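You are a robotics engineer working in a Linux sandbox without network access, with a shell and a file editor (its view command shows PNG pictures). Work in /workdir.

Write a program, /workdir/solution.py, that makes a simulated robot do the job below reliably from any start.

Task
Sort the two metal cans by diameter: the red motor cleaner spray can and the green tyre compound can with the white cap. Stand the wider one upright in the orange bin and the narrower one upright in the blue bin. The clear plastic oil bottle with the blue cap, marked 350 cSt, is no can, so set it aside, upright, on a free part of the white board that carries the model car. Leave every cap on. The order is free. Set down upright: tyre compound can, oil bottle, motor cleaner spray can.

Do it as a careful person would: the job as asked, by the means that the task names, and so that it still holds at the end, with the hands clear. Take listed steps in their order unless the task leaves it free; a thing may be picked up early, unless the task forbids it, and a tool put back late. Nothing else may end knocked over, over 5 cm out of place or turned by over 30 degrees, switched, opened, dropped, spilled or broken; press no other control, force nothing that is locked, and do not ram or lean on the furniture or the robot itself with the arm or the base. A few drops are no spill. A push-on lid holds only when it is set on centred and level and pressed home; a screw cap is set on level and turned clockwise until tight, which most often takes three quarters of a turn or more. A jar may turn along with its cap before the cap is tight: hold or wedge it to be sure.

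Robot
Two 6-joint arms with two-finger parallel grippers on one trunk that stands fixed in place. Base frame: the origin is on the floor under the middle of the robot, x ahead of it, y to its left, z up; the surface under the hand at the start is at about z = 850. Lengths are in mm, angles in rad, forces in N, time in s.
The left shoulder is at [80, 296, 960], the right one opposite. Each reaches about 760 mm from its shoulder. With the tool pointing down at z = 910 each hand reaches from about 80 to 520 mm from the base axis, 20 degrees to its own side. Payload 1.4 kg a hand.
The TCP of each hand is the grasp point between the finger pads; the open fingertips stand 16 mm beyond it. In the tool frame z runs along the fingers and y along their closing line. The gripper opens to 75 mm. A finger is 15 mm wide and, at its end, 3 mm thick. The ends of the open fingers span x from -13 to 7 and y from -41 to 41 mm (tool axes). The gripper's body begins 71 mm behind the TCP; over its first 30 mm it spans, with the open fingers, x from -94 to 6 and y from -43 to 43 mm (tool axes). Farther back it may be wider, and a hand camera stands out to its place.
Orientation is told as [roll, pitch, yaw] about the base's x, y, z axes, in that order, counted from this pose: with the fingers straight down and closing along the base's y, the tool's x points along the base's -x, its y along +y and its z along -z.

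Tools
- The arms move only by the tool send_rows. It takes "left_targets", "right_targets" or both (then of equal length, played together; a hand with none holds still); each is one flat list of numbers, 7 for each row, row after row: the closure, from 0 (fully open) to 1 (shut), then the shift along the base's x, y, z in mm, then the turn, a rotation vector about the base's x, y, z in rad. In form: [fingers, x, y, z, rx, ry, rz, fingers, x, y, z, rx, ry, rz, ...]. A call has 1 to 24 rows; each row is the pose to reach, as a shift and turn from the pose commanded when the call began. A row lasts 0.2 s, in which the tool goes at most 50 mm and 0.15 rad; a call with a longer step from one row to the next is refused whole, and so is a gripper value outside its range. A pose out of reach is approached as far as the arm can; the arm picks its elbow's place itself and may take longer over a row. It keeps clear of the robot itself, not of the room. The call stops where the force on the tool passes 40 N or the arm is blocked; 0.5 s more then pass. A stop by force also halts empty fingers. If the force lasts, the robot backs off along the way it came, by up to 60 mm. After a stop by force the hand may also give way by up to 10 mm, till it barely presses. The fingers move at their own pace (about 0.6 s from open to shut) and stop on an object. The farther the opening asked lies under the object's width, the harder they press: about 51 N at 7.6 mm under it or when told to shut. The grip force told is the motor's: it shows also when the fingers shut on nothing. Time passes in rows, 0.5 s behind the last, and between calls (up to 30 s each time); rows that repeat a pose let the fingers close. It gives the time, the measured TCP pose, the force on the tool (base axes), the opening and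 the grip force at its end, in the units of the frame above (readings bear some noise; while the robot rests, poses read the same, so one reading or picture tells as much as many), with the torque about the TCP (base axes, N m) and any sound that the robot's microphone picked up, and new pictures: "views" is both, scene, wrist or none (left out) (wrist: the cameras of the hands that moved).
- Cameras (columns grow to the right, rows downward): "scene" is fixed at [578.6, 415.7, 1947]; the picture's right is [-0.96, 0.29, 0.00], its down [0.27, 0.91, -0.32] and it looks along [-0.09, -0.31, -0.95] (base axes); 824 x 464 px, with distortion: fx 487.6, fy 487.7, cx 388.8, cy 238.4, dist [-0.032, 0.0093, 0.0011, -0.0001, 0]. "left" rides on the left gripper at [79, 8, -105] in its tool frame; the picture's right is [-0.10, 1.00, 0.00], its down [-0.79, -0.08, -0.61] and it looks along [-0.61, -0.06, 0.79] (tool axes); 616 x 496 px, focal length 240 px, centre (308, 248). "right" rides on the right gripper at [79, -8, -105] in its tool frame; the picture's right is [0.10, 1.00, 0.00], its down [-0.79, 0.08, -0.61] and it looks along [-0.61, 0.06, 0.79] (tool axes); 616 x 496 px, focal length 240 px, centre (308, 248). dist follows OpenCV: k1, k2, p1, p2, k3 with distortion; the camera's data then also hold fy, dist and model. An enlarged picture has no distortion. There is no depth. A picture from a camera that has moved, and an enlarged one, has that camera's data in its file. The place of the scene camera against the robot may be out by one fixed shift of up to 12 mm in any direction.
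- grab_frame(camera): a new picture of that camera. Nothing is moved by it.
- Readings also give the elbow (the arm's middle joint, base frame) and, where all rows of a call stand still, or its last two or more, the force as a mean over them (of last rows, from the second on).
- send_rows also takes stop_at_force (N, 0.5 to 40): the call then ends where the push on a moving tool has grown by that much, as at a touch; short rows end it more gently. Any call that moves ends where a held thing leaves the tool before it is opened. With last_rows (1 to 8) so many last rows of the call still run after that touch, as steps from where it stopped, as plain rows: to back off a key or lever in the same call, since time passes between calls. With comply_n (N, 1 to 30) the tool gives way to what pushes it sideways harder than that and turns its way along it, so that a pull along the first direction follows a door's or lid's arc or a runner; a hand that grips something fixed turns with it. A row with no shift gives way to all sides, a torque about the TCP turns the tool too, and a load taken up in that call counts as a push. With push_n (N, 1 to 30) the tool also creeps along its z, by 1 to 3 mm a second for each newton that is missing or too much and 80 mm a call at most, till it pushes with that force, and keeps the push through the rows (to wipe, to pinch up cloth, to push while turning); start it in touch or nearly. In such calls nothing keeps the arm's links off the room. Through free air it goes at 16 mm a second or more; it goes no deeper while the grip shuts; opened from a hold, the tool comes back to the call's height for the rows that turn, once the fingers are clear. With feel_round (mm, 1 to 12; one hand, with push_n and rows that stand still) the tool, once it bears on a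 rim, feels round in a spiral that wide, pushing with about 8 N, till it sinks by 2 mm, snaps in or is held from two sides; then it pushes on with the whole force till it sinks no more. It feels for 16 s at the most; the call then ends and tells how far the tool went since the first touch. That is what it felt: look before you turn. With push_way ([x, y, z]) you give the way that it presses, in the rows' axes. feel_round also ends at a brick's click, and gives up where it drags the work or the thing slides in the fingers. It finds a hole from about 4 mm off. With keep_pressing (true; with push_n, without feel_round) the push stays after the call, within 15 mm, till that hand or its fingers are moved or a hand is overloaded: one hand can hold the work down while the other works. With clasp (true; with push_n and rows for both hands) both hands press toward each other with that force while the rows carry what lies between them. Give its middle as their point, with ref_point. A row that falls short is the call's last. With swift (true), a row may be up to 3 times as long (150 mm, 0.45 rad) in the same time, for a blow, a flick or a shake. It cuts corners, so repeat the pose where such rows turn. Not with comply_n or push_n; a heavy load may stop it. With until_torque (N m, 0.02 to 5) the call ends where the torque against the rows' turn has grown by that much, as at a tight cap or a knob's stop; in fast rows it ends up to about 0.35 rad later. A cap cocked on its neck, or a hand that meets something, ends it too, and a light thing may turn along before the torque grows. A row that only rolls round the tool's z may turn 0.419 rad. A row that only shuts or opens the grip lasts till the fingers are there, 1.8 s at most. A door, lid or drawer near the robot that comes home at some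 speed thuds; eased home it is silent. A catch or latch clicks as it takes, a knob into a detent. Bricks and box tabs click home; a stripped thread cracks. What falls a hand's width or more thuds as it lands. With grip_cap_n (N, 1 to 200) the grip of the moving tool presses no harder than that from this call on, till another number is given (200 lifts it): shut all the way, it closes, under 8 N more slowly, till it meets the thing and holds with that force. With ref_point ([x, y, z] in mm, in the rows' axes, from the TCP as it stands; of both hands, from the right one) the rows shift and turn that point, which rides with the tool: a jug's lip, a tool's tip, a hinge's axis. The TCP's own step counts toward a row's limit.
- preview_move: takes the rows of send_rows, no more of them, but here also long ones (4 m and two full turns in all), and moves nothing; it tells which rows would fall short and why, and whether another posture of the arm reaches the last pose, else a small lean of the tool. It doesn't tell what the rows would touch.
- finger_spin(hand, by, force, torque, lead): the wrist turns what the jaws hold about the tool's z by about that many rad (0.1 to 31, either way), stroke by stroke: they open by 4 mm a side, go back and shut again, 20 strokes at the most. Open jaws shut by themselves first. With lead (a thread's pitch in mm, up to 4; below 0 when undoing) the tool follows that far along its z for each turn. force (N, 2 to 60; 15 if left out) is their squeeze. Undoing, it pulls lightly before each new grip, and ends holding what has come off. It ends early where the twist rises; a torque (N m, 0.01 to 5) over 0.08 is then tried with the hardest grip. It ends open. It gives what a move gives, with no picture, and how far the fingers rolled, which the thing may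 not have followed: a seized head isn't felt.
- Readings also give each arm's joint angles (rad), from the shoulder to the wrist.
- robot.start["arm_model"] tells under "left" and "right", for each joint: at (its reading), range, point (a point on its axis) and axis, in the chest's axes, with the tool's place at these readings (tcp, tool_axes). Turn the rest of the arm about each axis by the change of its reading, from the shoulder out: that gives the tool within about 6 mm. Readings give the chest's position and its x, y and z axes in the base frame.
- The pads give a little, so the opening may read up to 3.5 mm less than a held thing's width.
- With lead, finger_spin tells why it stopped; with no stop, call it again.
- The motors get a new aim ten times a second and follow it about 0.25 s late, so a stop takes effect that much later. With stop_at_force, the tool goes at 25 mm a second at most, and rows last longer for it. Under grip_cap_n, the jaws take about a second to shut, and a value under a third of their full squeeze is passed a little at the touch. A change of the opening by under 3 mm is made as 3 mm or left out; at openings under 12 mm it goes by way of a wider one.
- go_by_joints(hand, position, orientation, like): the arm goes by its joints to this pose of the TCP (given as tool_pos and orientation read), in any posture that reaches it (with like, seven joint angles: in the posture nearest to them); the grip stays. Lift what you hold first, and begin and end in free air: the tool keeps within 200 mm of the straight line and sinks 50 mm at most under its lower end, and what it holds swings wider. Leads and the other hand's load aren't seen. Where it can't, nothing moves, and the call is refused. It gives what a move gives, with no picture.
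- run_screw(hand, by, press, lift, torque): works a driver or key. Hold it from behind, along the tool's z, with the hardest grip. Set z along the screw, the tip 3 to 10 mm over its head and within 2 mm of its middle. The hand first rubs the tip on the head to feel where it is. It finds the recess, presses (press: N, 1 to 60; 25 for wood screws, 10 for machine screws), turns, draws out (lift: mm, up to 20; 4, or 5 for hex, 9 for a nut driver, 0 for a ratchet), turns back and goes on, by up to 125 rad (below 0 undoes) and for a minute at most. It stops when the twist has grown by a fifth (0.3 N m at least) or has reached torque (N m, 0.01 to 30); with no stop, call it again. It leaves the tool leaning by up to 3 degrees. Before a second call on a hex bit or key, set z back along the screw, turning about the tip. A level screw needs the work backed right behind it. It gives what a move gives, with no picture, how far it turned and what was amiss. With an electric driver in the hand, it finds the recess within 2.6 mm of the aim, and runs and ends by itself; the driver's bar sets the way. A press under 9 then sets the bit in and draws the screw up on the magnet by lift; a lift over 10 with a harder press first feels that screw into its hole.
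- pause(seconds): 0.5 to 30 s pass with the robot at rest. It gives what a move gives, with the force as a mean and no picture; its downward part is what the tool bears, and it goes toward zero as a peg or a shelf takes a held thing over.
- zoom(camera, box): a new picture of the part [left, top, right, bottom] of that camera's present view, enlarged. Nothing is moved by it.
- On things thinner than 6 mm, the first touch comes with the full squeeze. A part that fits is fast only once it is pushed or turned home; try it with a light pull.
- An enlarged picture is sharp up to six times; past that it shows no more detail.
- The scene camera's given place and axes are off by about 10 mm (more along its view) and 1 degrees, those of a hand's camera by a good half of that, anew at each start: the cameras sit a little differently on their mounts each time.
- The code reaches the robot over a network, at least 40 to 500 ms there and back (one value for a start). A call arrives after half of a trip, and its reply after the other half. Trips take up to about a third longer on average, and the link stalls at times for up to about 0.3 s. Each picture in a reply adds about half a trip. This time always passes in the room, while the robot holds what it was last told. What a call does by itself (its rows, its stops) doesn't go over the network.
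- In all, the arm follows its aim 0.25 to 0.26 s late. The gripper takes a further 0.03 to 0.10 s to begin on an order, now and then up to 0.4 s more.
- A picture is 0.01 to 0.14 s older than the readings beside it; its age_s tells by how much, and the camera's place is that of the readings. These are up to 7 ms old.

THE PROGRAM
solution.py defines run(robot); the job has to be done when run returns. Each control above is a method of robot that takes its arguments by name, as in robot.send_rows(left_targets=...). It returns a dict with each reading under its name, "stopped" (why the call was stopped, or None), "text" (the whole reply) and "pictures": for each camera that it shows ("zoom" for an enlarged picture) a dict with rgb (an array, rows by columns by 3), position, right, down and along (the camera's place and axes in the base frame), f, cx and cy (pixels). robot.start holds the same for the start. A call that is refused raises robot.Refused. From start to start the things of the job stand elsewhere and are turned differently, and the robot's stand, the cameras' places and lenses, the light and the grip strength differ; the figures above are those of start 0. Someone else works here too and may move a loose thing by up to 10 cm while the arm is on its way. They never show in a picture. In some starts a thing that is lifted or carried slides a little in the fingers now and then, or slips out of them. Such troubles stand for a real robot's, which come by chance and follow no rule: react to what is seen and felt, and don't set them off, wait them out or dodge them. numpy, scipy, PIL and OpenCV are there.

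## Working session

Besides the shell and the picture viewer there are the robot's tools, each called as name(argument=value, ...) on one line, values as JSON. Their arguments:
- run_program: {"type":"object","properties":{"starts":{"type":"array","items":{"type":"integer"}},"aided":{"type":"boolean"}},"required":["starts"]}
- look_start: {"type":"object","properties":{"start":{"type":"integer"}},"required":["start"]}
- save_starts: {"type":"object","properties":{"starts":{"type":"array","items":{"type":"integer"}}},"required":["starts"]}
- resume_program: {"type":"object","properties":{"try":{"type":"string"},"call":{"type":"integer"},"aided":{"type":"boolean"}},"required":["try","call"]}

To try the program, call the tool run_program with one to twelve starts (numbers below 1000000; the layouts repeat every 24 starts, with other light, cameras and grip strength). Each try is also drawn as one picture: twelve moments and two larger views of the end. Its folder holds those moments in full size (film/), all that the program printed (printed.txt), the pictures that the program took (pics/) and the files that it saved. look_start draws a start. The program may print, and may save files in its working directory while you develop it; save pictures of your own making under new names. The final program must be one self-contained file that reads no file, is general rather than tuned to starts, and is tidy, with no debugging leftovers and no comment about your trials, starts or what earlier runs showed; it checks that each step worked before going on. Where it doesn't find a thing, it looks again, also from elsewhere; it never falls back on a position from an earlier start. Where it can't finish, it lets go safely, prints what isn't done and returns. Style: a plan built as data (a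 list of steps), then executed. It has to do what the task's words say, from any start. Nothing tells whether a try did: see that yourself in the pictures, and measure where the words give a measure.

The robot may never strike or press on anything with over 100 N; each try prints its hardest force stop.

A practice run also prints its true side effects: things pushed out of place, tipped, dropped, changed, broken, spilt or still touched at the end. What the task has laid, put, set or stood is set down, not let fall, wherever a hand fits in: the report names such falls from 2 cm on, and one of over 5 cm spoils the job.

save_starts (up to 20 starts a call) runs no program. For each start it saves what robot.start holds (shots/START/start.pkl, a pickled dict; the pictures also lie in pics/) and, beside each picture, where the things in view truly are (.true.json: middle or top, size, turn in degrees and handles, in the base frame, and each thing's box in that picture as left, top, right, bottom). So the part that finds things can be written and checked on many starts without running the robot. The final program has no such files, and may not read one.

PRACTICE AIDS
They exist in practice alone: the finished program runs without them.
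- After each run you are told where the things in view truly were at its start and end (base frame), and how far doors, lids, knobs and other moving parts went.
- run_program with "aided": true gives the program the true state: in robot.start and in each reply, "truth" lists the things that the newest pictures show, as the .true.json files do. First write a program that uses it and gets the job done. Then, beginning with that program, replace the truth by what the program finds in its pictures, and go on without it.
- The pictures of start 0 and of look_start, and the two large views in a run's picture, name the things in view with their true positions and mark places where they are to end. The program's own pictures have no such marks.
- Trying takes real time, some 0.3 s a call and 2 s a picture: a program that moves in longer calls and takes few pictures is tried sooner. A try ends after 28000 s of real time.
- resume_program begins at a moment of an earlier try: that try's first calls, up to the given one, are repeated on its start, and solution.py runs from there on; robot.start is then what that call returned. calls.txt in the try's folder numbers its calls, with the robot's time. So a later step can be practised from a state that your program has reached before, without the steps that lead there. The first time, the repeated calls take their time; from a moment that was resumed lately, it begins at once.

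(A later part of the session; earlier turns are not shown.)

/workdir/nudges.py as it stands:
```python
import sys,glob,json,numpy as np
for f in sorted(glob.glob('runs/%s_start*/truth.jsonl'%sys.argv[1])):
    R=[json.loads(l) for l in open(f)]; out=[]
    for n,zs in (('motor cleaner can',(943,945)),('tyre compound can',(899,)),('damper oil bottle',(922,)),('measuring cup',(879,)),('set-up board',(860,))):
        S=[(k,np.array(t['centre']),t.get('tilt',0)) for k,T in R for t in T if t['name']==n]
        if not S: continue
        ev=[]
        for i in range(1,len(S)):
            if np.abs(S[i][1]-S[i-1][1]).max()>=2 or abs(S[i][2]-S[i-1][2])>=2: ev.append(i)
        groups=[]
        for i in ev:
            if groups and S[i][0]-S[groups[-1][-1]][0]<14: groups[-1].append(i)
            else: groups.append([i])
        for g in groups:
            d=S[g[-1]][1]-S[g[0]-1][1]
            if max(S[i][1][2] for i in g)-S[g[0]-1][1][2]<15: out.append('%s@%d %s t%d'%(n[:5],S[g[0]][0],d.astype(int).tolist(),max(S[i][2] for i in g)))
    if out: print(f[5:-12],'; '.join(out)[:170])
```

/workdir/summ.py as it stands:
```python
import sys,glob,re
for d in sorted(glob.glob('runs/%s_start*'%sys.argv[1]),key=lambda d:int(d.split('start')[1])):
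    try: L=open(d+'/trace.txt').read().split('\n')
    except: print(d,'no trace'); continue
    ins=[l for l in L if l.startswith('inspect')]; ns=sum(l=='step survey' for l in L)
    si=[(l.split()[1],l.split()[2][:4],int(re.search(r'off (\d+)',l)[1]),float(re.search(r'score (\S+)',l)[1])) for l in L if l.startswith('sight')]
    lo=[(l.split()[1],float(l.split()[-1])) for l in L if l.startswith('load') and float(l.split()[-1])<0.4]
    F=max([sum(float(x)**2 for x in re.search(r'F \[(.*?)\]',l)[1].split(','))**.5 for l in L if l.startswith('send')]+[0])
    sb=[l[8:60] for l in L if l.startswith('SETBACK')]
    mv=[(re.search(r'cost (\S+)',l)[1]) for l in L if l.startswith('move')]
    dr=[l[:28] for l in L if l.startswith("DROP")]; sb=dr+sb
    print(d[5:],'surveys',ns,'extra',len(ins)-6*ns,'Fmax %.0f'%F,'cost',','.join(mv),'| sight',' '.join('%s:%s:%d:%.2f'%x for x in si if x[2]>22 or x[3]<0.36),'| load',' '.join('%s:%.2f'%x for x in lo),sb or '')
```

run_program(starts=[157,158,159,160,161,162,163,164,165,166,167,170], aided=true)

```text
start 157: the program ran to its end; ended at 323 s after 173 calls; force stops 0; side effects: none; picture: runs/037_start157/film.png
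truly, at the start (base frame, mm): tyre compound can middle [527.0, -80.0, 897.0], turned -90.0 degrees; parts bin middle [405.0, -169.0, 875.0], turned -163.0 degrees; damper oil bottle middle [458.0, 21.0, 905.0], turned 113.0 degrees; set-up board middle [808.0, 100.0, 860.0], turned -90.0 degrees; motor cleaner can middle [509.0, 158.0, 939.0], turned 13.0 degrees; parts bin middle [444.0, 315.0, 875.0], turned 109.0 degrees; measuring cup middle [380.0, 120.0, 879.0], turned -90.0 degrees; spray button middle [509.0, 158.0, 1037.0], slid to -0.0 (shut 0.0, open 3.0); dauber cap middle [526.0, -80.0, 907.0], turned -90.0 degrees; oil bottle cap middle [458.0, 21.0, 955.0], turned 113.0 degrees; tools drawer middle [481.0, -500.0, 652.0], slid to 0.0 (shut 0.0, open 380.0); spur gear middle [660.0, -254.0, 859.0], turned -90.0 degrees; dusting brush middle [638.0, -394.0, 858.0], turned -20.0 degrees; parts tray middle [660.0, -230.0, 863.0], turned -90.0 degrees; spur gear middle [660.0, -204.0, 859.0], turned -90.0 degrees; rear axle middle [649.0, 92.0, 904.0], turned to 0.0 degrees (shut 0.0, open 360.0)
truly, at the end (base frame, mm): tyre compound can middle [416.0, -166.0, 899.0], turned -92.0 degrees; parts bin middle [411.0, -167.0, 875.0], turned -162.0 degrees; damper oil bottle middle [657.0, 202.0, 922.0], turned 124.0 degrees; set-up board middle [808.0, 100.0, 860.0], turned -90.0 degrees; motor cleaner can middle [451.0, 316.0, 943.0], turned 37.0 degrees; parts bin middle [448.0, 315.0, 875.0], turned 109.0 degrees; spray button middle [451.0, 316.0, 1041.0], slid to -0.0 (shut 0.0, open 3.0)
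truly, parts that move: spray button slides from 0 (shut) to 3 (open) mm: -0 at the start, -0 to -0 on the way, -0 at the end; tools drawer slides from 0 (shut) to 380 (open) mm: 0 at the start, 0 to 0 on the way, 0 at the end; rear axle turns from 0 (shut) to 360 (open) degrees: 0 at the start, 0 to 0 on the way, 0 at the end; wheel hub turns from 0 (shut) to 360 (open) degrees: 0 at the start, 0 to 0 on the way, 0 at the end; pinion gear turns from 0 (shut) to 360 (open) degrees: -0 at the start, -0 to -0 on the way, -0 at the end
Done: the tyre compound can (52 mm across) stands in its place, the blue bin.
Done: the motor cleaner spray can (66 mm across) stands in its place, the orange bin.
Done: the oil bottle (37 mm across) stands in its place, the white board.

start 158: the program ran to its end; ended at 261 s after 171 calls; force stops 0; side effects: none; picture: runs/037_start158/film.png
truly, at the start (base frame, mm): tyre compound can middle [527.0, 20.0, 897.0], turned -90.0 degrees; parts bin middle [415.0, -76.0, 875.0], turned -98.0 degrees; damper oil bottle middle [377.0, 144.0, 905.0], turned -164.0 degrees; set-up board middle [808.0, 200.0, 860.0], turned -90.0 degrees; motor cleaner can middle [497.0, 244.0, 939.0], turned 169.0 degrees; parts bin middle [418.0, 483.0, 875.0], turned 118.0 degrees; measuring cup middle [380.0, 220.0, 879.0], turned -90.0 degrees; oil bottle cap middle [377.0, 144.0, 955.0], turned -164.0 degrees; spray button middle [497.0, 244.0, 1037.0], slid to -0.0 (shut 0.0, open 3.0); dusting brush middle [638.0, -294.0, 858.0], turned -20.0 degrees; tools drawer middle [481.0, -400.0, 652.0], slid to 0.0 (shut 0.0, open 380.0); spur gear middle [660.0, -154.0, 859.0], turned -90.0 degrees; parts tray middle [660.0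, -130.0, 863.0], turned -90.0 degrees; spur gear middle [660.0, -104.0, 859.0], turned -90.0 degrees; dauber cap middle [526.0, 20.0, 907.0], turned -90.0 degrees; rear axle middle [649.0, 192.0, 904.0], turned to 0.0 degrees (shut 0.0, open 360.0)
truly, at the end (base frame, mm): tyre compound can middle [417.0, -80.0, 899.0], turned -131.0 degrees; parts bin middle [419.0, -80.0, 875.0], turned -98.0 degrees; damper oil bottle middle [649.0, 304.0, 922.0], turned -80.0 degrees; set-up board middle [808.0, 200.0, 860.0], turned -90.0 degrees; motor cleaner can middle [426.0, 485.0, 943.0], turned -157.0 degrees; parts bin middle [420.0, 484.0, 875.0], turned 118.0 degrees; spray button middle [426.0, 485.0, 1041.0], slid to -0.0 (shut 0.0, open 3.0)
truly, parts that move: spray button slides from 0 (shut) to 3 (open) mm: -0 at the start, -0 to -0 on the way, -0 at the end; tools drawer slides from 0 (shut) to 380 (open) mm: 0 at the start, 0 to 0 on the way, 0 at the end; rear axle turns from 0 (shut) to 360 (open) degrees: 0 at the start, 0 to 0 on the way, 0 at the end; wheel hub turns from 0 (shut) to 360 (open) degrees: 0 at the start, 0 to 0 on the way, 0 at the end; pinion gear turns from 0 (shut) to 360 (open) degrees: -0 at the start, -0 to -0 on the way, -0 at the end
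Done: the tyre compound can (53 mm across) stands in its place, the blue bin.
Done: the motor cleaner spray can (67 mm across) stands in its place, the orange bin.
Done: the oil bottle (38 mm across) stands in its place, the white board.

start 159: the program ran to its end; ended at 328 s after 226 calls; force stops 0; side effects: none; picture: runs/037_start159/film.png
truly, at the start (base frame, mm): tyre compound can middle [527.0, -280.0, 897.0], turned -90.0 degrees; parts bin middle [360.0, -208.0, 875.0], turned 3.0 degrees; damper oil bottle middle [499.0, -213.0, 905.0], turned 81.0 degrees; set-up board middle [808.0, -100.0, 860.0], turned -90.0 degrees; motor cleaner can middle [516.0, -14.0, 939.0], turned 81.0 degrees; parts bin middle [339.0, 164.0, 875.0], turned 77.0 degrees; dauber cap middle [526.0, -280.0, 907.0], turned -90.0 degrees; oil bottle cap middle [499.0, -213.0, 955.0], turned 81.0 degrees; battery pack middle [650.0, 320.0, 862.0], turned -83.0 degrees; spur gear middle [660.0, -404.0, 859.0], turned -90.0 degrees; parts tray middle [660.0, -430.0, 863.0], turned -90.0 degrees; spur gear middle [660.0, -454.0, 859.0], turned -90.0 degrees; lap timer reset key middle [658.0, 477.0, 866.0], slid to -0.0 (shut 0.0, open 1.0); battery pack middle [718.0, 275.0, 862.0], turned -86.0 degrees; measuring cup middle [380.0, -80.0, 879.0], turned -90.0 degrees; lap timer start key middle [658.0, 503.0, 866.0], slid to -0.0 (shut 0.0, open 1.0)
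truly, at the end (base frame, mm): tyre compound can middle [369.0, -206.0, 899.0], turned -92.0 degrees; parts bin middle [366.0, -206.0, 875.0], turned 3.0 degrees; damper oil bottle middle [641.0, -209.0, 922.0], turned 83.0 degrees; set-up board middle [808.0, -100.0, 860.0], turned -90.0 degrees; motor cleaner can middle [344.0, 173.0, 943.0], turned 101.0 degrees; parts bin middle [346.0, 173.0, 875.0], turned 76.0 degrees; spray button middle [344.0, 173.0, 1041.0], slid to -0.0 (shut 0.0, open 3.0); dauber cap middle [369.0, -206.0, 909.0], turned -92.0 degrees
truly, parts that move: lap timer reset key slides from 0 (shut) to 1 (open) mm: -0 at the start, -0 to -0 on the way, -0 at the end; lap timer start key slides from 0 (shut) to 1 (open) mm: -0 at the start, -0 to -0 on the way, -0 at the end; spray button slides from 0 (shut) to 3 (open) mm: -0 at the start, -0 to -0 on the way, -0 at the end; wheel hub turns from 0 (shut) to 360 (open) degrees: 0 at the start, 0 to 0 on the way, 0 at the end; rear axle turns from 0 (shut) to 360 (open) degrees: 0 at the start, 0 to 0 on the way, 0 at the end; pinion gear turns from 0 (shut) to 360 (open) degrees: -0 at the start, -0 to -0 on the way, -0 at the end
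Setback: the oil bottle has slid too far in the fingers to be carried.
Done: the tyre compound can (54 mm across) stands in its place, the blue bin.
Done: the motor cleaner spray can (66 mm across) stands in its place, the orange bin.
Done: the oil bottle (38 mm across) stands in its place, the white board.

start 160: the program ran to its end; ended at 232 s after 170 calls; force stops 0; side effects: none; picture: runs/037_start160/film.png
truly, at the start (base frame, mm): tyre compound can middle [527.0, -280.0, 897.0], turned -90.0 degrees; parts bin middle [344.0, -276.0, 875.0], turned -49.0 degrees; damper oil bottle middle [413.0, -142.0, 905.0], turned 2.0 degrees; set-up board middle [808.0, -100.0, 860.0], turned -90.0 degrees; motor cleaner can middle [494.0, 2.0, 939.0], turned -169.0 degrees; parts bin middle [380.0, 142.0, 875.0], turned 154.0 degrees; battery pack middle [650.0, 320.0, 862.0], turned -83.0 degrees; lap timer reset key middle [658.0, 477.0, 866.0], slid to -0.0 (shut 0.0, open 1.0); battery pack middle [718.0, 275.0, 862.0], turned -86.0 degrees; lap timer start key middle [658.0, 503.0, 866.0], slid to -0.0 (shut 0.0, open 1.0); pocket lap timer middle [670.0, 490.0, 859.0], turned -90.0 degrees; tools drawer middle [481.0, -700.0, 652.0], slid to 0.0 (shut 0.0, open 380.0); spray button middle [494.0, 2.0, 1037.0], slid to -0.0 (shut 0.0, open 3.0); cleaning swab middle [715.0, 152.0, 855.0], turned -22.0 degrees; dusting brush middle [638.0, -594.0, 858.0], turned -20.0 degrees; measuring cup middle [380.0, -80.0, 879.0], turned -90.0 degrees
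truly, at the end (base frame, mm): tyre compound can middle [347.0, -279.0, 899.0], turned -125.0 degrees; parts bin middle [345.0, -276.0, 875.0], turned -49.0 degrees; damper oil bottle middle [651.0, -209.0, 922.0], turned 58.0 degrees; set-up board middle [808.0, -100.0, 860.0], turned -90.0 degrees; motor cleaner can middle [387.0, 140.0, 943.0], turned -158.0 degrees; parts bin middle [383.0, 141.0, 875.0], turned 154.0 degrees; dauber cap middle [347.0, -279.0, 909.0], turned -125.0 degrees
truly, parts that move: lap timer reset key slides from 0 (shut) to 1 (open) mm: -0 at the start, -0 to -0 on the way, -0 at the end; lap timer start key slides from 0 (shut) to 1 (open) mm: -0 at the start, -0 to -0 on the way, -0 at the end; tools drawer slides from 0 (shut) to 380 (open) mm: 0 at the start, 0 to 0 on the way, 0 at the end; spray button slides from 0 (shut) to 3 (open) mm: -0 at the start, -0 to -0 on the way, -0 at the end; wheel hub turns from 0 (shut) to 360 (open) degrees: 0 at the start, 0 to 0 on the way, 0 at the end; rear axle turns from 0 (shut) to 360 (open) degrees: 0 at the start, 0 to 0 on the way, 0 at the end; pinion gear turns from 0 (shut) to 360 (open) degrees: -0 at the start, -0 to -0 on the way, -0 at the end
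Done: the tyre compound can (54 mm across) stands in its place, the blue bin.
Done: the motor cleaner spray can (66 mm across) stands in its place, the orange bin.
Done: the oil bottle (38 mm across) stands in its place, the white board.

start 161: the program ran to its end; ended at 249 s after 178 calls; force stops 0; side effects: none; picture: runs/037_start161/film.png
truly, at the start (base frame, mm): tyre compound can middle [527.0, -80.0, 897.0], turned -90.0 degrees; parts bin middle [338.0, -171.0, 875.0], turned -89.0 degrees; damper oil bottle middle [530.0, 116.0, 905.0], turned -114.0 degrees; set-up board middle [808.0, 100.0, 860.0], turned -90.0 degrees; motor cleaner can middle [517.0, 254.0, 939.0], turned 78.0 degrees; parts bin middle [376.0, 320.0, 875.0], turned -27.0 degrees; spray button middle [517.0, 254.0, 1037.0], slid to -0.0 (shut 0.0, open 3.0); dauber cap middle [526.0, -80.0, 907.0], turned -90.0 degrees; spur gear middle [660.0, -254.0, 859.0], turned -90.0 degrees; dusting brush middle [638.0, -394.0, 858.0], turned -20.0 degrees; parts tray middle [660.0, -230.0, 863.0], turned -90.0 degrees; spur gear middle [660.0, -204.0, 859.0], turned -90.0 degrees; measuring cup middle [380.0, 120.0, 879.0], turned -90.0 degrees; battery pack middle [650.0, 520.0, 862.0], turned -83.0 degrees; oil bottle cap middle [530.0, 116.0, 955.0], turned -114.0 degrees; battery pack middle [718.0, 475.0, 862.0], turned -86.0 degrees
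truly, at the end (base frame, mm): tyre compound can middle [340.0, -169.0, 899.0], turned -37.0 degrees; parts bin middle [339.0, -171.0, 875.0], turned -89.0 degrees; damper oil bottle middle [653.0, 205.0, 922.0], turned -91.0 degrees; set-up board middle [808.0, 100.0, 860.0], turned -90.0 degrees; motor cleaner can middle [382.0, 321.0, 943.0], turned 87.0 degrees; parts bin middle [380.0, 320.0, 875.0], turned -28.0 degrees; spray button middle [382.0, 321.0, 1041.0], slid to -0.0 (shut 0.0, open 3.0); dauber cap middle [340.0, -169.0, 909.0], turned -37.0 degrees
truly, parts that move: spray button slides from 0 (shut) to 3 (open) mm: -0 at the start, -0 to -0 on the way, -0 at the end; wheel hub turns from 0 (shut) to 360 (open) degrees: 0 at the start, 0 to 0 on the way, 0 at the end; pinion gear turns from 0 (shut) to 360 (open) degrees: -0 at the start, -0 to -0 on the way, -0 at the end; rear axle turns from 0 (shut) to 360 (open) degrees: 0 at the start, 0 to 0 on the way, 0 at the end
Done: the tyre compound can (54 mm across) stands in its place, the blue bin.
Done: the motor cleaner spray can (66 mm across) stands in its place, the orange bin.
Done: the oil bottle (38 mm across) stands in its place, the white board.

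start 162: the program ran to its end; ended at 256 s after 170 calls; force stops 0; side effects: none; picture: runs/037_start162/film.png
truly, at the start (base frame, mm): tyre compound can middle [527.0, -280.0, 897.0], turned -90.0 degrees; parts bin middle [354.0, -274.0, 875.0], turned -144.0 degrees; damper oil bottle middle [523.0, -82.0, 905.0], turned -57.0 degrees; set-up board middle [808.0, -100.0, 860.0], turned -90.0 degrees; motor cleaner can middle [516.0, 82.0, 939.0], turned -5.0 degrees; parts bin middle [325.0, 180.0, 875.0], turned 175.0 degrees; dauber cap middle [526.0, -280.0, 907.0], turned -90.0 degrees; battery pack middle [650.0, 320.0, 862.0], turned -83.0 degrees; spur gear middle [660.0, -404.0, 859.0], turned -90.0 degrees; parts tray middle [660.0, -430.0, 863.0], turned -90.0 degrees; spur gear middle [660.0, -454.0, 859.0], turned -90.0 degrees; spray button middle [516.0, 82.0, 1037.0], slid to -0.0 (shut 0.0, open 3.0); lap timer reset key middle [658.0, 477.0, 866.0], slid to -0.0 (shut 0.0, open 1.0); battery pack middle [718.0, 275.0, 862.0], turned -86.0 degrees; measuring cup middle [380.0, -80.0, 879.0], turned -90.0 degrees; dusting brush middle [638.0, -594.0, 858.0], turned -20.0 degrees
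truly, at the end (base frame, mm): tyre compound can middle [365.0, -271.0, 899.0], turned -68.0 degrees; parts bin middle [361.0, -274.0, 875.0], turned -144.0 degrees; damper oil bottle middle [650.0, -205.0, 922.0], turned -67.0 degrees; set-up board middle [808.0, -100.0, 860.0], turned -90.0 degrees; motor cleaner can middle [331.0, 180.0, 943.0], turned -7.0 degrees; parts bin middle [329.0, 179.0, 875.0], turned 175.0 degrees; dauber cap middle [365.0, -271.0, 909.0], turned -68.0 degrees; spray button middle [331.0, 180.0, 1041.0], slid to -0.0 (shut 0.0, open 3.0)
truly, parts that move: spray button slides from 0 (shut) to 3 (open) mm: -0 at the start, -0 to -0 on the way, -0 at the end; lap timer reset key slides from 0 (shut) to 1 (open) mm: -0 at the start, -0 to -0 on the way, -0 at the end; wheel hub turns from 0 (shut) to 360 (open) degrees: 0 at the start, 0 to 0 on the way, 0 at the end; rear axle turns from 0 (shut) to 360 (open) degrees: 0 at the start, 0 to 0 on the way, 0 at the end; pinion gear turns from 0 (shut) to 360 (open) degrees: -0 at the start, -0 to -0 on the way, -0 at the end
Done: the tyre compound can (54 mm across) stands in its place, the blue bin.
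Done: the motor cleaner spray can (67 mm across) stands in its place, the orange bin.
Done: the oil bottle (40 mm across) stands in its place, the white board.

start 163: the program ran to its end; ended at 240 s after 173 calls; force stops 0; side effects: none; picture: runs/037_start163/film.png
truly, at the start (base frame, mm): tyre compound can middle [527.0, 20.0, 897.0], turned -90.0 degrees; parts bin middle [389.0, -107.0, 875.0], turned 18.0 degrees; damper oil bottle middle [444.0, 153.0, 905.0], turned 167.0 degrees; set-up board middle [808.0, 200.0, 860.0], turned -90.0 degrees; motor cleaner can middle [489.0, 325.0, 939.0], turned 103.0 degrees; parts bin middle [387.0, 471.0, 875.0], turned 107.0 degrees; measuring cup middle [380.0, 220.0, 879.0], turned -90.0 degrees; oil bottle cap middle [444.0, 153.0, 955.0], turned 167.0 degrees; spray button middle [489.0, 325.0, 1037.0], slid to -0.0 (shut 0.0, open 3.0); dusting brush middle [638.0, -294.0, 858.0], turned -20.0 degrees; tools drawer middle [481.0, -400.0, 652.0], slid to 0.0 (shut 0.0, open 380.0); spur gear middle [660.0, -154.0, 859.0], turned -90.0 degrees; parts tray middle [660.0, -130.0, 863.0], turned -90.0 degrees; spur gear middle [660.0, -104.0, 859.0], turned -90.0 degrees; dauber cap middle [526.0, 20.0, 907.0], turned -90.0 degrees; rear axle middle [649.0, 192.0, 904.0], turned to 0.0 degrees (shut 0.0, open 360.0)
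truly, at the end (base frame, mm): tyre compound can middle [398.0, -103.0, 899.0], turned -134.0 degrees; parts bin middle [393.0, -104.0, 875.0], turned 19.0 degrees; damper oil bottle middle [655.0, 303.0, 922.0], turned 179.0 degrees; set-up board middle [808.0, 200.0, 860.0], turned -90.0 degrees; motor cleaner can middle [390.0, 476.0, 943.0], turned 127.0 degrees; parts bin middle [393.0, 475.0, 875.0], turned 107.0 degrees; spray button middle [390.0, 476.0, 1041.0], slid to -0.0 (shut 0.0, open 3.0); measuring cup middle [380.0, 220.0, 879.0], turned -90.0 degrees
truly, parts that move: spray button slides from 0 (shut) to 3 (open) mm: -0 at the start, -0 to -0 on the way, -0 at the end; tools drawer slides from 0 (shut) to 380 (open) mm: 0 at the start, 0 to 0 on the way, 0 at the end; rear axle turns from 0 (shut) to 360 (open) degrees: 0 at the start, 0 to 0 on the way, 0 at the end; wheel hub turns from 0 (shut) to 360 (open) degrees: 0 at the start, 0 to 0 on the way, 0 at the end; pinion gear turns from 0 (shut) to 360 (open) degrees: -0 at the start, -0 to -0 on the way, -0 at the end; lap timer reset key slides from 0 (shut) to 1 (open) mm: -0 at the start, -0 to -0 on the way, -0 at the end
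Done: the tyre compound can (52 mm across) stands in its place, the blue bin.
Done: the motor cleaner spray can (66 mm across) stands in its place, the orange bin.
Done: the oil bottle (37 mm across) stands in its place, the white board.

start 164: the program ran to its end; ended at 273 s after 172 calls; force stops 0; side effects: none; picture: runs/037_start164/film.png
truly, at the start (base frame, mm): tyre compound can middle [527.0, -80.0, 897.0], turned -90.0 degrees; parts bin middle [346.0, -185.0, 875.0], turned 56.0 degrees; damper oil bottle middle [448.0, 87.0, 905.0], turned 171.0 degrees; set-up board middle [808.0, 100.0, 860.0], turned -90.0 degrees; motor cleaner can middle [521.0, 262.0, 941.0], turned 90.0 degrees; parts bin middle [369.0, 292.0, 875.0], turned 66.0 degrees; measuring cup middle [380.0, 120.0, 879.0], turned -90.0 degrees; oil bottle cap middle [448.0, 87.0, 955.0], turned 171.0 degrees; spray button middle [516.0, 262.0, 1038.0], slid to -0.0 (shut 0.0, open 3.0); rear axle middle [649.0, 92.0, 904.0], turned to 0.0 degrees (shut 0.0, open 360.0); wheel hub middle [649.0, 54.0, 904.0], turned to 0.0 degrees (shut 0.0, open 360.0); dauber cap middle [526.0, -80.0, 907.0], turned -90.0 degrees; pinion gear middle [671.0, 67.0, 907.0], turned to -0.0 degrees (shut 0.0, open 360.0); tools drawer middle [481.0, -500.0, 652.0], slid to 0.0 (shut 0.0, open 380.0); dusting brush middle [638.0, -394.0, 858.0], turned -20.0 degrees; spur gear middle [660.0, -254.0, 859.0], turned -90.0 degrees
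truly, at the end (base frame, mm): tyre compound can middle [354.0, -180.0, 899.0], turned -57.0 degrees; parts bin middle [351.0, -183.0, 875.0], turned 56.0 degrees; damper oil bottle middle [641.0, 210.0, 922.0], turned -172.0 degrees; set-up board middle [808.0, 100.0, 860.0], turned -90.0 degrees; motor cleaner can middle [383.0, 290.0, 943.0], turned 100.0 degrees; parts bin middle [381.0, 291.0, 875.0], turned 66.0 degrees; spray button middle [383.0, 290.0, 1041.0], slid to -0.0 (shut 0.0, open 3.0)
truly, parts that move: spray button slides from 0 (shut) to 3 (open) mm: -0 at the start, -0 to -0 on the way, -0 at the end; rear axle turns from 0 (shut) to 360 (open) degrees: 0 at the start, 0 to 0 on the way, 0 at the end; wheel hub turns from 0 (shut) to 360 (open) degrees: 0 at the start, 0 to 0 on the way, 0 at the end; pinion gear turns from 0 (shut) to 360 (open) degrees: -0 at the start, -0 to -0 on the way, -0 at the end; tools drawer slides from 0 (shut) to 380 (open) mm: 0 at the start, 0 to 0 on the way, 0 at the end
Done: the tyre compound can (52 mm across) stands in its place, the blue bin.
Done: the motor cleaner spray can (66 mm across) stands in its place, the orange bin.
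Done: the oil bottle (39 mm across) stands in its place, the white board.

start 165: the program ran to its end; ended at 253 s after 172 calls; force stops 0; side effects: none; picture: runs/037_start165/film.png
truly, at the start (base frame, mm): tyre compound can middle [527.0, -280.0, 897.0], turned -90.0 degrees; parts bin middle [409.0, -250.0, 875.0], turned 93.0 degrees; damper oil bottle middle [451.0, -107.0, 905.0], turned -41.0 degrees; set-up board middle [808.0, -100.0, 860.0], turned -90.0 degrees; motor cleaner can middle [515.0, 40.0, 939.0], turned -90.0 degrees; parts bin middle [380.0, 156.0, 875.0], turned 154.0 degrees; spray button middle [515.0, 40.0, 1037.0], slid to -0.0 (shut 0.0, open 3.0); tools drawer middle [481.0, -700.0, 652.0], slid to 0.0 (shut 0.0, open 380.0); pocket lap timer middle [670.0, 490.0, 859.0], turned -90.0 degrees; dusting brush middle [638.0, -594.0, 858.0], turned -20.0 degrees; cleaning swab middle [715.0, 152.0, 855.0], turned -22.0 degrees; dauber cap middle [526.0, -280.0, 907.0], turned -90.0 degrees; measuring cup middle [380.0, -80.0, 879.0], turned -90.0 degrees; spur gear middle [660.0, -454.0, 859.0], turned -90.0 degrees; parts tray middle [660.0, -430.0, 863.0], turned -90.0 degrees; spur gear middle [660.0, -404.0, 859.0], turned -90.0 degrees
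truly, at the end (base frame, mm): tyre compound can middle [410.0, -246.0, 899.0], turned -5.0 degrees; parts bin middle [410.0, -250.0, 875.0], turned 93.0 degrees; damper oil bottle middle [651.0, -204.0, 922.0], turned -33.0 degrees; set-up board middle [808.0, -100.0, 860.0], turned -90.0 degrees; motor cleaner can middle [389.0, 153.0, 943.0], turned -78.0 degrees; parts bin middle [385.0, 154.0, 875.0], turned 155.0 degrees; dauber cap middle [410.0, -246.0, 909.0], turned -5.0 degrees; spray button middle [389.0, 153.0, 1041.0], slid to -0.0 (shut 0.0, open 3.0)
truly, parts that move: spray button slides from 0 (shut) to 3 (open) mm: -0 at the start, -0 to -0 on the way, -0 at the end; tools drawer slides from 0 (shut) to 380 (open) mm: 0 at the start, 0 to 0 on the way, 0 at the end; tyres drawer slides from 0 (shut) to 380 (open) mm: 0 at the start, 0 to 0 on the way, 0 at the end; wheel hub turns from 0 (shut) to 360 (open) degrees: 0 at the start, 0 to 0 on the way, 0 at the end; rear axle turns from 0 (shut) to 360 (open) degrees: 0 at the start, 0 to 0 on the way, 0 at the end; pinion gear turns from 0 (shut) to 360 (open) degrees: -0 at the start, -0 to -0 on the way, -0 at the end
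Done: the tyre compound can (53 mm across) stands in its place, the blue bin.
Done: the motor cleaner spray can (67 mm across) stands in its place, the orange bin.
Done: the oil bottle (39 mm across) stands in its place, the white board.

start 166: the program ran to its end; ended at 234 s after 171 calls; force stops 0; side effects: none; picture: runs/037_start166/film.png
truly, at the start (base frame, mm): tyre compound can middle [527.0, -80.0, 897.0], turned -90.0 degrees; parts bin middle [349.0, -70.0, 875.0], turned 53.0 degrees; damper oil bottle middle [510.0, 207.0, 905.0], turned -47.0 degrees; set-up board middle [808.0, 100.0, 860.0], turned -90.0 degrees; motor cleaner can middle [514.0, 288.0, 939.0], turned 85.0 degrees; parts bin middle [376.0, 267.0, 875.0], turned -48.0 degrees; spray button middle [514.0, 288.0, 1037.0], slid to -0.0 (shut 0.0, open 3.0); oil bottle cap middle [510.0, 207.0, 955.0], turned -47.0 degrees; dauber cap middle [526.0, -80.0, 907.0], turned -90.0 degrees; spur gear middle [660.0, -254.0, 859.0], turned -90.0 degrees; dusting brush middle [638.0, -394.0, 858.0], turned -20.0 degrees; parts tray middle [660.0, -230.0, 863.0], turned -90.0 degrees; spur gear middle [660.0, -204.0, 859.0], turned -90.0 degrees; measuring cup middle [380.0, 120.0, 879.0], turned -90.0 degrees; battery pack middle [650.0, 520.0, 862.0], turned -83.0 degrees; tools drawer middle [481.0, -500.0, 652.0], slid to 0.0 (shut 0.0, open 380.0)
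truly, at the end (base frame, mm): tyre compound can middle [355.0, -62.0, 899.0], turned -81.0 degrees; parts bin middle [353.0, -67.0, 875.0], turned 52.0 degrees; damper oil bottle middle [663.0, 197.0, 922.0], turned 8.0 degrees; set-up board middle [808.0, 100.0, 860.0], turned -90.0 degrees; motor cleaner can middle [382.0, 266.0, 943.0], turned 50.0 degrees; parts bin middle [379.0, 267.0, 875.0], turned -49.0 degrees; spray button middle [382.0, 266.0, 1041.0], slid to -0.0 (shut 0.0, open 3.0)
truly, parts that move: spray button slides from 0 (shut) to 3 (open) mm: -0 at the start, -0 to -0 on the way, -0 at the end; tools drawer slides from 0 (shut) to 380 (open) mm: 0 at the start, 0 to 0 on the way, 0 at the end; wheel hub turns from 0 (shut) to 360 (open) degrees: 0 at the start, 0 to 0 on the way, 0 at the end; pinion gear turns from 0 (shut) to 360 (open) degrees: -0 at the start, -0 to -0 on the way, -0 at the end; rear axle turns from 0 (shut) to 360 (open) degrees: 0 at the start, 0 to 0 on the way, 0 at the end; lap timer reset key slides from 0 (shut) to 1 (open) mm: -0 at the start, -0 to -0 on the way, -0 at the end; lap timer start key slides from 0 (shut) to 1 (open) mm: -0 at the start, -0 to -0 on the way, -0 at the end
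Done: the tyre compound can (54 mm across) stands in its place, the blue bin.
Done: the motor cleaner spray can (66 mm across) stands in its place, the orange bin.
Done: the oil bottle (38 mm across) stands in its place, the white board.

start 167: the program ran to its end; ended at 270 s after 172 calls; force stops 0; side effects: none; picture: runs/037_start167/film.png
truly, at the start (base frame, mm): tyre compound can middle [527.0, -80.0, 897.0], turned -90.0 degrees; parts bin middle [422.0, -130.0, 875.0], turned -174.0 degrees; damper oil bottle middle [470.0, -18.0, 905.0], turned 5.0 degrees; set-up board middle [808.0, 100.0, 860.0], turned -90.0 degrees; motor cleaner can middle [515.0, 240.0, 939.0], turned -90.0 degrees; parts bin middle [353.0, 246.0, 875.0], turned 75.0 degrees; measuring cup middle [380.0, 120.0, 879.0], turned -90.0 degrees; spray button middle [515.0, 240.0, 1037.0], slid to -0.0 (shut 0.0, open 3.0); dauber cap middle [526.0, -80.0, 907.0], turned -90.0 degrees; spur gear middle [660.0, -254.0, 859.0], turned -90.0 degrees; dusting brush middle [638.0, -394.0, 858.0], turned -20.0 degrees; parts tray middle [660.0, -230.0, 863.0], turned -90.0 degrees; spur gear middle [660.0, -204.0, 859.0], turned -90.0 degrees; oil bottle cap middle [470.0, -18.0, 955.0], turned 5.0 degrees; tools drawer middle [481.0, -500.0, 652.0], slid to 0.0 (shut 0.0, open 380.0); rear axle middle [649.0, 92.0, 904.0], turned to 0.0 degrees (shut 0.0, open 360.0)
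truly, at the end (base frame, mm): tyre compound can middle [428.0, -128.0, 899.0], turned -101.0 degrees; parts bin middle [426.0, -128.0, 875.0], turned -174.0 degrees; damper oil bottle middle [651.0, 198.0, 922.0], turned 62.0 degrees; set-up board middle [808.0, 100.0, 860.0], turned -90.0 degrees; motor cleaner can middle [362.0, 245.0, 943.0], turned -90.0 degrees; parts bin middle [358.0, 245.0, 875.0], turned 75.0 degrees; spray button middle [362.0, 245.0, 1041.0], slid to -0.0 (shut 0.0, open 3.0)
truly, parts that move: spray button slides from 0 (shut) to 3 (open) mm: -0 at the start, -0 to -0 on the way, -0 at the end; tools drawer slides from 0 (shut) to 380 (open) mm: 0 at the start, 0 to 0 on the way, 0 at the end; rear axle turns from 0 (shut) to 360 (open) degrees: 0 at the start, 0 to 0 on the way, 0 at the end; wheel hub turns from 0 (shut) to 360 (open) degrees: 0 at the start, 0 to 0 on the way, 0 at the end; pinion gear turns from 0 (shut) to 360 (open) degrees: -0 at the start, -0 to -0 on the way, -0 at the end
Done: the tyre compound can (54 mm across) stands in its place, the blue bin.
Done: the motor cleaner spray can (66 mm across) stands in its place, the orange bin.
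Done: the oil bottle (38 mm across) stands in its place, the white board.

start 170: the program ran to its end; ended at 235 s after 170 calls; force stops 0; side effects: none; picture: runs/037_start170/film.png
truly, at the start (base frame, mm): tyre compound can middle [527.0, -80.0, 897.0], turned -90.0 degrees; parts bin middle [345.0, -77.0, 875.0], turned 155.0 degrees; damper oil bottle middle [527.0, 60.0, 905.0], turned 129.0 degrees; set-up board middle [808.0, 100.0, 860.0], turned -90.0 degrees; motor cleaner can middle [516.0, 145.0, 939.0], turned 8.0 degrees; parts bin middle [350.0, 278.0, 875.0], turned 164.0 degrees; measuring cup middle [380.0, 120.0, 879.0], turned -90.0 degrees; spray button middle [516.0, 145.0, 1037.0], slid to -0.0 (shut 0.0, open 3.0); cleaning swab middle [715.0, 352.0, 855.0], turned -22.0 degrees; oil bottle cap middle [527.0, 60.0, 955.0], turned 129.0 degrees; dauber cap middle [526.0, -80.0, 907.0], turned -90.0 degrees; rear axle middle [649.0, 92.0, 904.0], turned to 0.0 degrees (shut 0.0, open 360.0); spur gear middle [660.0, -254.0, 859.0], turned -90.0 degrees; battery pack middle [650.0, 520.0, 862.0], turned -83.0 degrees; dusting brush middle [638.0, -394.0, 858.0], turned -20.0 degrees; parts tray middle [660.0, -230.0, 863.0], turned -90.0 degrees
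truly, at the end (base frame, mm): tyre compound can middle [350.0, -76.0, 899.0], turned -121.0 degrees; parts bin middle [347.0, -76.0, 875.0], turned 155.0 degrees; damper oil bottle middle [650.0, 199.0, 922.0], turned 162.0 degrees; set-up board middle [808.0, 100.0, 860.0], turned -90.0 degrees; motor cleaner can middle [359.0, 277.0, 943.0], turned 31.0 degrees; parts bin middle [357.0, 278.0, 875.0], turned 164.0 degrees; spray button middle [359.0, 277.0, 1041.0], slid to -0.0 (shut 0.0, open 3.0)
truly, parts that move: spray button slides from 0 (shut) to 3 (open) mm: -0 at the start, -0 to -0 on the way, -0 at the end; rear axle turns from 0 (shut) to 360 (open) degrees: 0 at the start, 0 to 0 on the way, 0 at the end; wheel hub turns from 0 (shut) to 360 (open) degrees: 0 at the start, 0 to 0 on the way, 0 at the end; pinion gear turns from 0 (shut) to 360 (open) degrees: -0 at the start, -0 to -0 on the way, -0 at the end
Done: the tyre compound can (54 mm across) stands in its place, the blue bin.
Done: the motor cleaner spray can (66 mm across) stands in its place, the orange bin.
Done: the oil bottle (38 mm across) stands in its place, the white board.
```

```bash
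cd /workdir; python3 summ.py 037; python3 nudges.py 037; grep -c -E "NOT CLEAR|UNWIND" runs/037_*/trace.txt; grep -n -B14 -A22 SETBACK runs/037_start159/trace.txt | cut -c1-190
```

```text
037_start157 surveys 4 extra 15 Fmax 13 cost 3.4,0.5,10.2 | sight  | load  
037_start158 surveys 4 extra 15 Fmax 11 cost 0.6,11.8,6.8 | sight 26:whit:24:0.86 | load  
037_start159 surveys 5 extra 25 Fmax 14 cost 0.9,20.1,7.8,4.7 | sight  | load  ['the oil bottle has slid too far in the fingers to be']
037_start160 surveys 4 extra 15 Fmax 14 cost 7.8,0.3,13.8 | sight  | load  
037_start161 surveys 4 extra 15 Fmax 16 cost 8.4,0.9,17.1 | sight 1:tyre:24:0.60 | load  
037_start162 surveys 4 extra 15 Fmax 11 cost 5.6,0.5,11.4 | sight  | load  
037_start163 surveys 4 extra 15 Fmax 15 cost 7.2,0.7,12.1 | sight  | load  
037_start164 surveys 4 extra 15 Fmax 12 cost 6.5,0.7,3.6 | sight  | load  
037_start165 surveys 4 extra 15 Fmax 13 cost 9.7,0.5,20.1 | sight  | load  
037_start166 surveys 4 extra 15 Fmax 12 cost 3.9,3.1,17.2 | sight  | load  
037_start167 surveys 4 extra 15 Fmax 12 cost 0.5,21.3,4.0 | sight  | load  
037_start170 surveys 4 extra 15 Fmax 12 cost 7.9,1.2,17.2 | sight  | load  
runs/037_start157/trace.txt:0
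runs/037_start158/trace.txt:0
runs/037_start159/trace.txt:0
runs/037_start160/trace.txt:0
runs/037_start161/trace.txt:0
runs/037_start162/trace.txt:0
runs/037_start163/trace.txt:0
runs/037_start164/trace.txt:0
runs/037_start165/trace.txt:0
runs/037_start166/trace.txt:0
runs/037_start167/trace.txt:0
runs/037_start170/trace.txt:0
126-sight 17 oil bottle off 1 [ 0.1  0.6 -0.7] [ 1.2  0.5 -0. ] score 0.75 err [ 2.3  3.  -0. ] [ 0.5 -1.3 -0.2]
127-miss 25 [ 0.2  -1.32 -1.14]
128-send r 140.3 [ 502.9 -209.5  904.9] F [-0.3, 0.8, 2.0] gap 62.9 0.1 
129-short 0 10.99 1.99 [ 1.75  0.91 10.81]
130-send r 141.5 [ 499.5 -210.5  890.2] F [-3.7, -0.7, 0.1] gap 62.9 0.1 
131-sight 18 oil bottle off 2 [-0.8  1.3 -0.3] [-0.1  0.1  0. ] score 0.7 err [0.9 2.8 0.7] [ 0.4 -1.3 -0.2]
132-miss 0 [ 1.75 -1.59  3.19]
133-send r 143.8 [ 500.2 -211.9  890.5] F [-3.9, -2.2, 0.9] gap 35.1 53.9 
134-step lift oil bottle
135-send r 145.7 [ 498.4 -212.7  907.8] F [-2.3, -1.4, -1.4] gap 35.1 53.8 
136-truth ('damper oi', [494.0, -212.0, 948.0], 78.0, 12)
137-send r 147.4 [ 498.4 -212.6  975.7] F [-3.5, -2.3, -3.1] gap 35.1 54.4 
138-load 19 oil bottle slid [ -3.3  -0.5 -47.6] [-0.1  0.1  0. ] score 0.66
139-hold 1.91
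140:SETBACK the oil bottle has slid too far in the fingers to be carried
141-step put_back
142-load 20 oil bottle slid [ 17.  -21.3 -12.9] [ 0.1 -0.2 -0. ] score 0.71
143-route [ 436. -203. 1039.] 
144-truth ('damper oi', [435.0, -201.0, 1010.0], 77.0, 12)
145-send r 152.7 [ 439.2 -201.2 1037.4] F [2.8, 0.9, -1.3] gap 34.8 54.4 
146-truth ('damper oi', [478.0, -185.0, 976.0], 78.0, 14)
147-send r 155.6 [ 483.6 -188.3 1004.3] F [2.9, 2.2, 1.4] gap 34.8 54.6 
148-load 21 oil bottle slid [-0.8 -2.8 -3.5] [-0.7  1.1 -0. ] score 0.72
149-touch 11 33.09 [-1.73 -0.42 50.17]
150-truth ('damper oi', [479.0, -187.0, 943.0], 77.0, 14)
151-send r 159.5 [ 483.4 -189.4  970.7] F [5.3, 1.8, 0.3] gap 34.8 54.3 
152-load 22 oil bottle slid [0.  0.2 0.4] [ 0.1 -0.1 -0. ] score 0.7
153-touch 11 33.65 [ 0.15 -0.73 17.12]
154-truth ('damper oi', [479.0, -187.0, 913.0], 77.0, 14)
155-send r 163.3 [ 483.1 -189.5  940.9] F [2.3, 3.2, -0.1] gap 34.8 54.1 
156-load 23 oil bottle slid [0.1 1.3 0.4] [ 0.1 -0.2  0. ] score 0.7
157-touch 11 29.8 [ -0.03   0.56 -12.28]
158-send r 166.2 [ 483.8 -189.2  933.7] F [2.4, 1.4, 3.6] gap 34.8 54.0 
159-load 24 oil bottle slid [ 0.6 -0.9 -0.5] [ 0.1 -0.2 -0. ] score 0.69
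160-touch 6 7.18 [  1.88   0.14 -19.84]
161-send r 169.0 [ 484.  -189.4  933.7] F [3.5, 2.9, 4.7] gap 34.8 53.8 
162-load 25 oil bottle slid [-0.5  0.9  0.5] [-0.   0.1 -0. ] score 0.69
```

```bash
cd /workdir && python3 - <<'EOF'
import cv2, numpy as np, glob
d="runs/037_start159/"
ims=[cv2.imread(glob.glob(d+f"fit{n:03d}_*.jpg")[0]) for n in (18,19,20,25)]
ims=[cv2.resize(i,None,fx=0.8,fy=0.8) for i in ims]
cv2.imwrite("/tmp/a.png",np.vstack([np.hstack(ims[:2]),np.hstack(ims[2:])]))
EOF
sed -n 162,200p runs/037_start159/trace.txt | cut -c1-170 | grep -v inspect; grep -n "^move" runs/037_start159/trace.txt
```

```text
load 25 oil bottle slid [-0.5  0.9  0.5] [-0.   0.1 -0. ] score 0.69
touch 6 -0.0 [  1.8    0.72 -19.28]
truth ('damper oi', [489.0, -197.0, 905.0], 78.0, 0)
send r 172.3 [ 483.8 -189.   933.9] F [-0.2, 0.0, 0.9] gap 50.8 0.1 
step withdraw
send r 174.0 [ 470.4 -173.3  947.5] F [-0.1, -0.2, -3.0] gap 50.8 0.0 
short 0 13.31 2.98 [ -0.2   -2.69 -13.04]
send r 175.9 [ 419.5 -147.3 1010.7] F [2.1, 1.4, 0.1] gap 50.8 0.0 
step retire
route [ 170. -540. 1130.] 
send r 179.7 [ 170.2 -538.7 1134.4] F [-0.4, 2.4, -6.5] gap 50.8 0.0 
step survey
cup [382.15 -79.44 850.  ] 0.83
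spots [[644.0, 5.0], [644.0, -187.0], [635.0, -208.0], [662.0, -202.0]]
step approach oil bottle
move right pitch 0.7 grasp [ 491.2 -194.6  894.1] swing -0.43 target [ 635.2 -208.4  866.6] cost 7.8 white board 880.0
route [ 409. -178.  993.] 
send r 204.9 [ 406.  -184.6  994.7] F [-3.8, -2.0, -1.3] gap 62.9 0.0 
sight 26 oil bottle off 2 [2.  1.7 1.9] [ 0.1 -0.6  0. ] score 0.79 err [1.8 1.3 1.4] [ 0.6 -0.8 -0.3]
step grasp oil bottle
send r 207.7 [ 440.4 -179.1  965.4] F [-0.6, 1.3, 1.6] gap 62.9 0.0 
sight 27 oil bottle off 2 [ 0.2 -1.9 -0.7] [-0.  -0.1 -0. ] score 0.79 err [1.7 3.1 0.6] [ 0.6 -0.7 -0.3]
miss 85 [-5.82  7.21 -4.4 ]
44:move right pitch 0.7 grasp [518.1 -12.9 972.1] swing 0.04 target [342.2 165.5 852.6] cost 0.9 orange bin 880.0
114:move right pitch 0.7 grasp [ 501.1 -210.5  894.1] swing -1.18 target [ 635.2 -211.3  866.6] cost 20.1 white board 880.0
193:move right pitch 0.7 grasp [ 491.2 -194.6  894.1] swing -0.43 target [ 635.2 -208.4  866.6] cost 7.8 white board 880.0
262:move right pitch 0.63 grasp [ 527.2 -275.5  885.9] swing 0.17 target [ 362.4 -204.6  852.8] cost 4.7 blue bin 880.0
```

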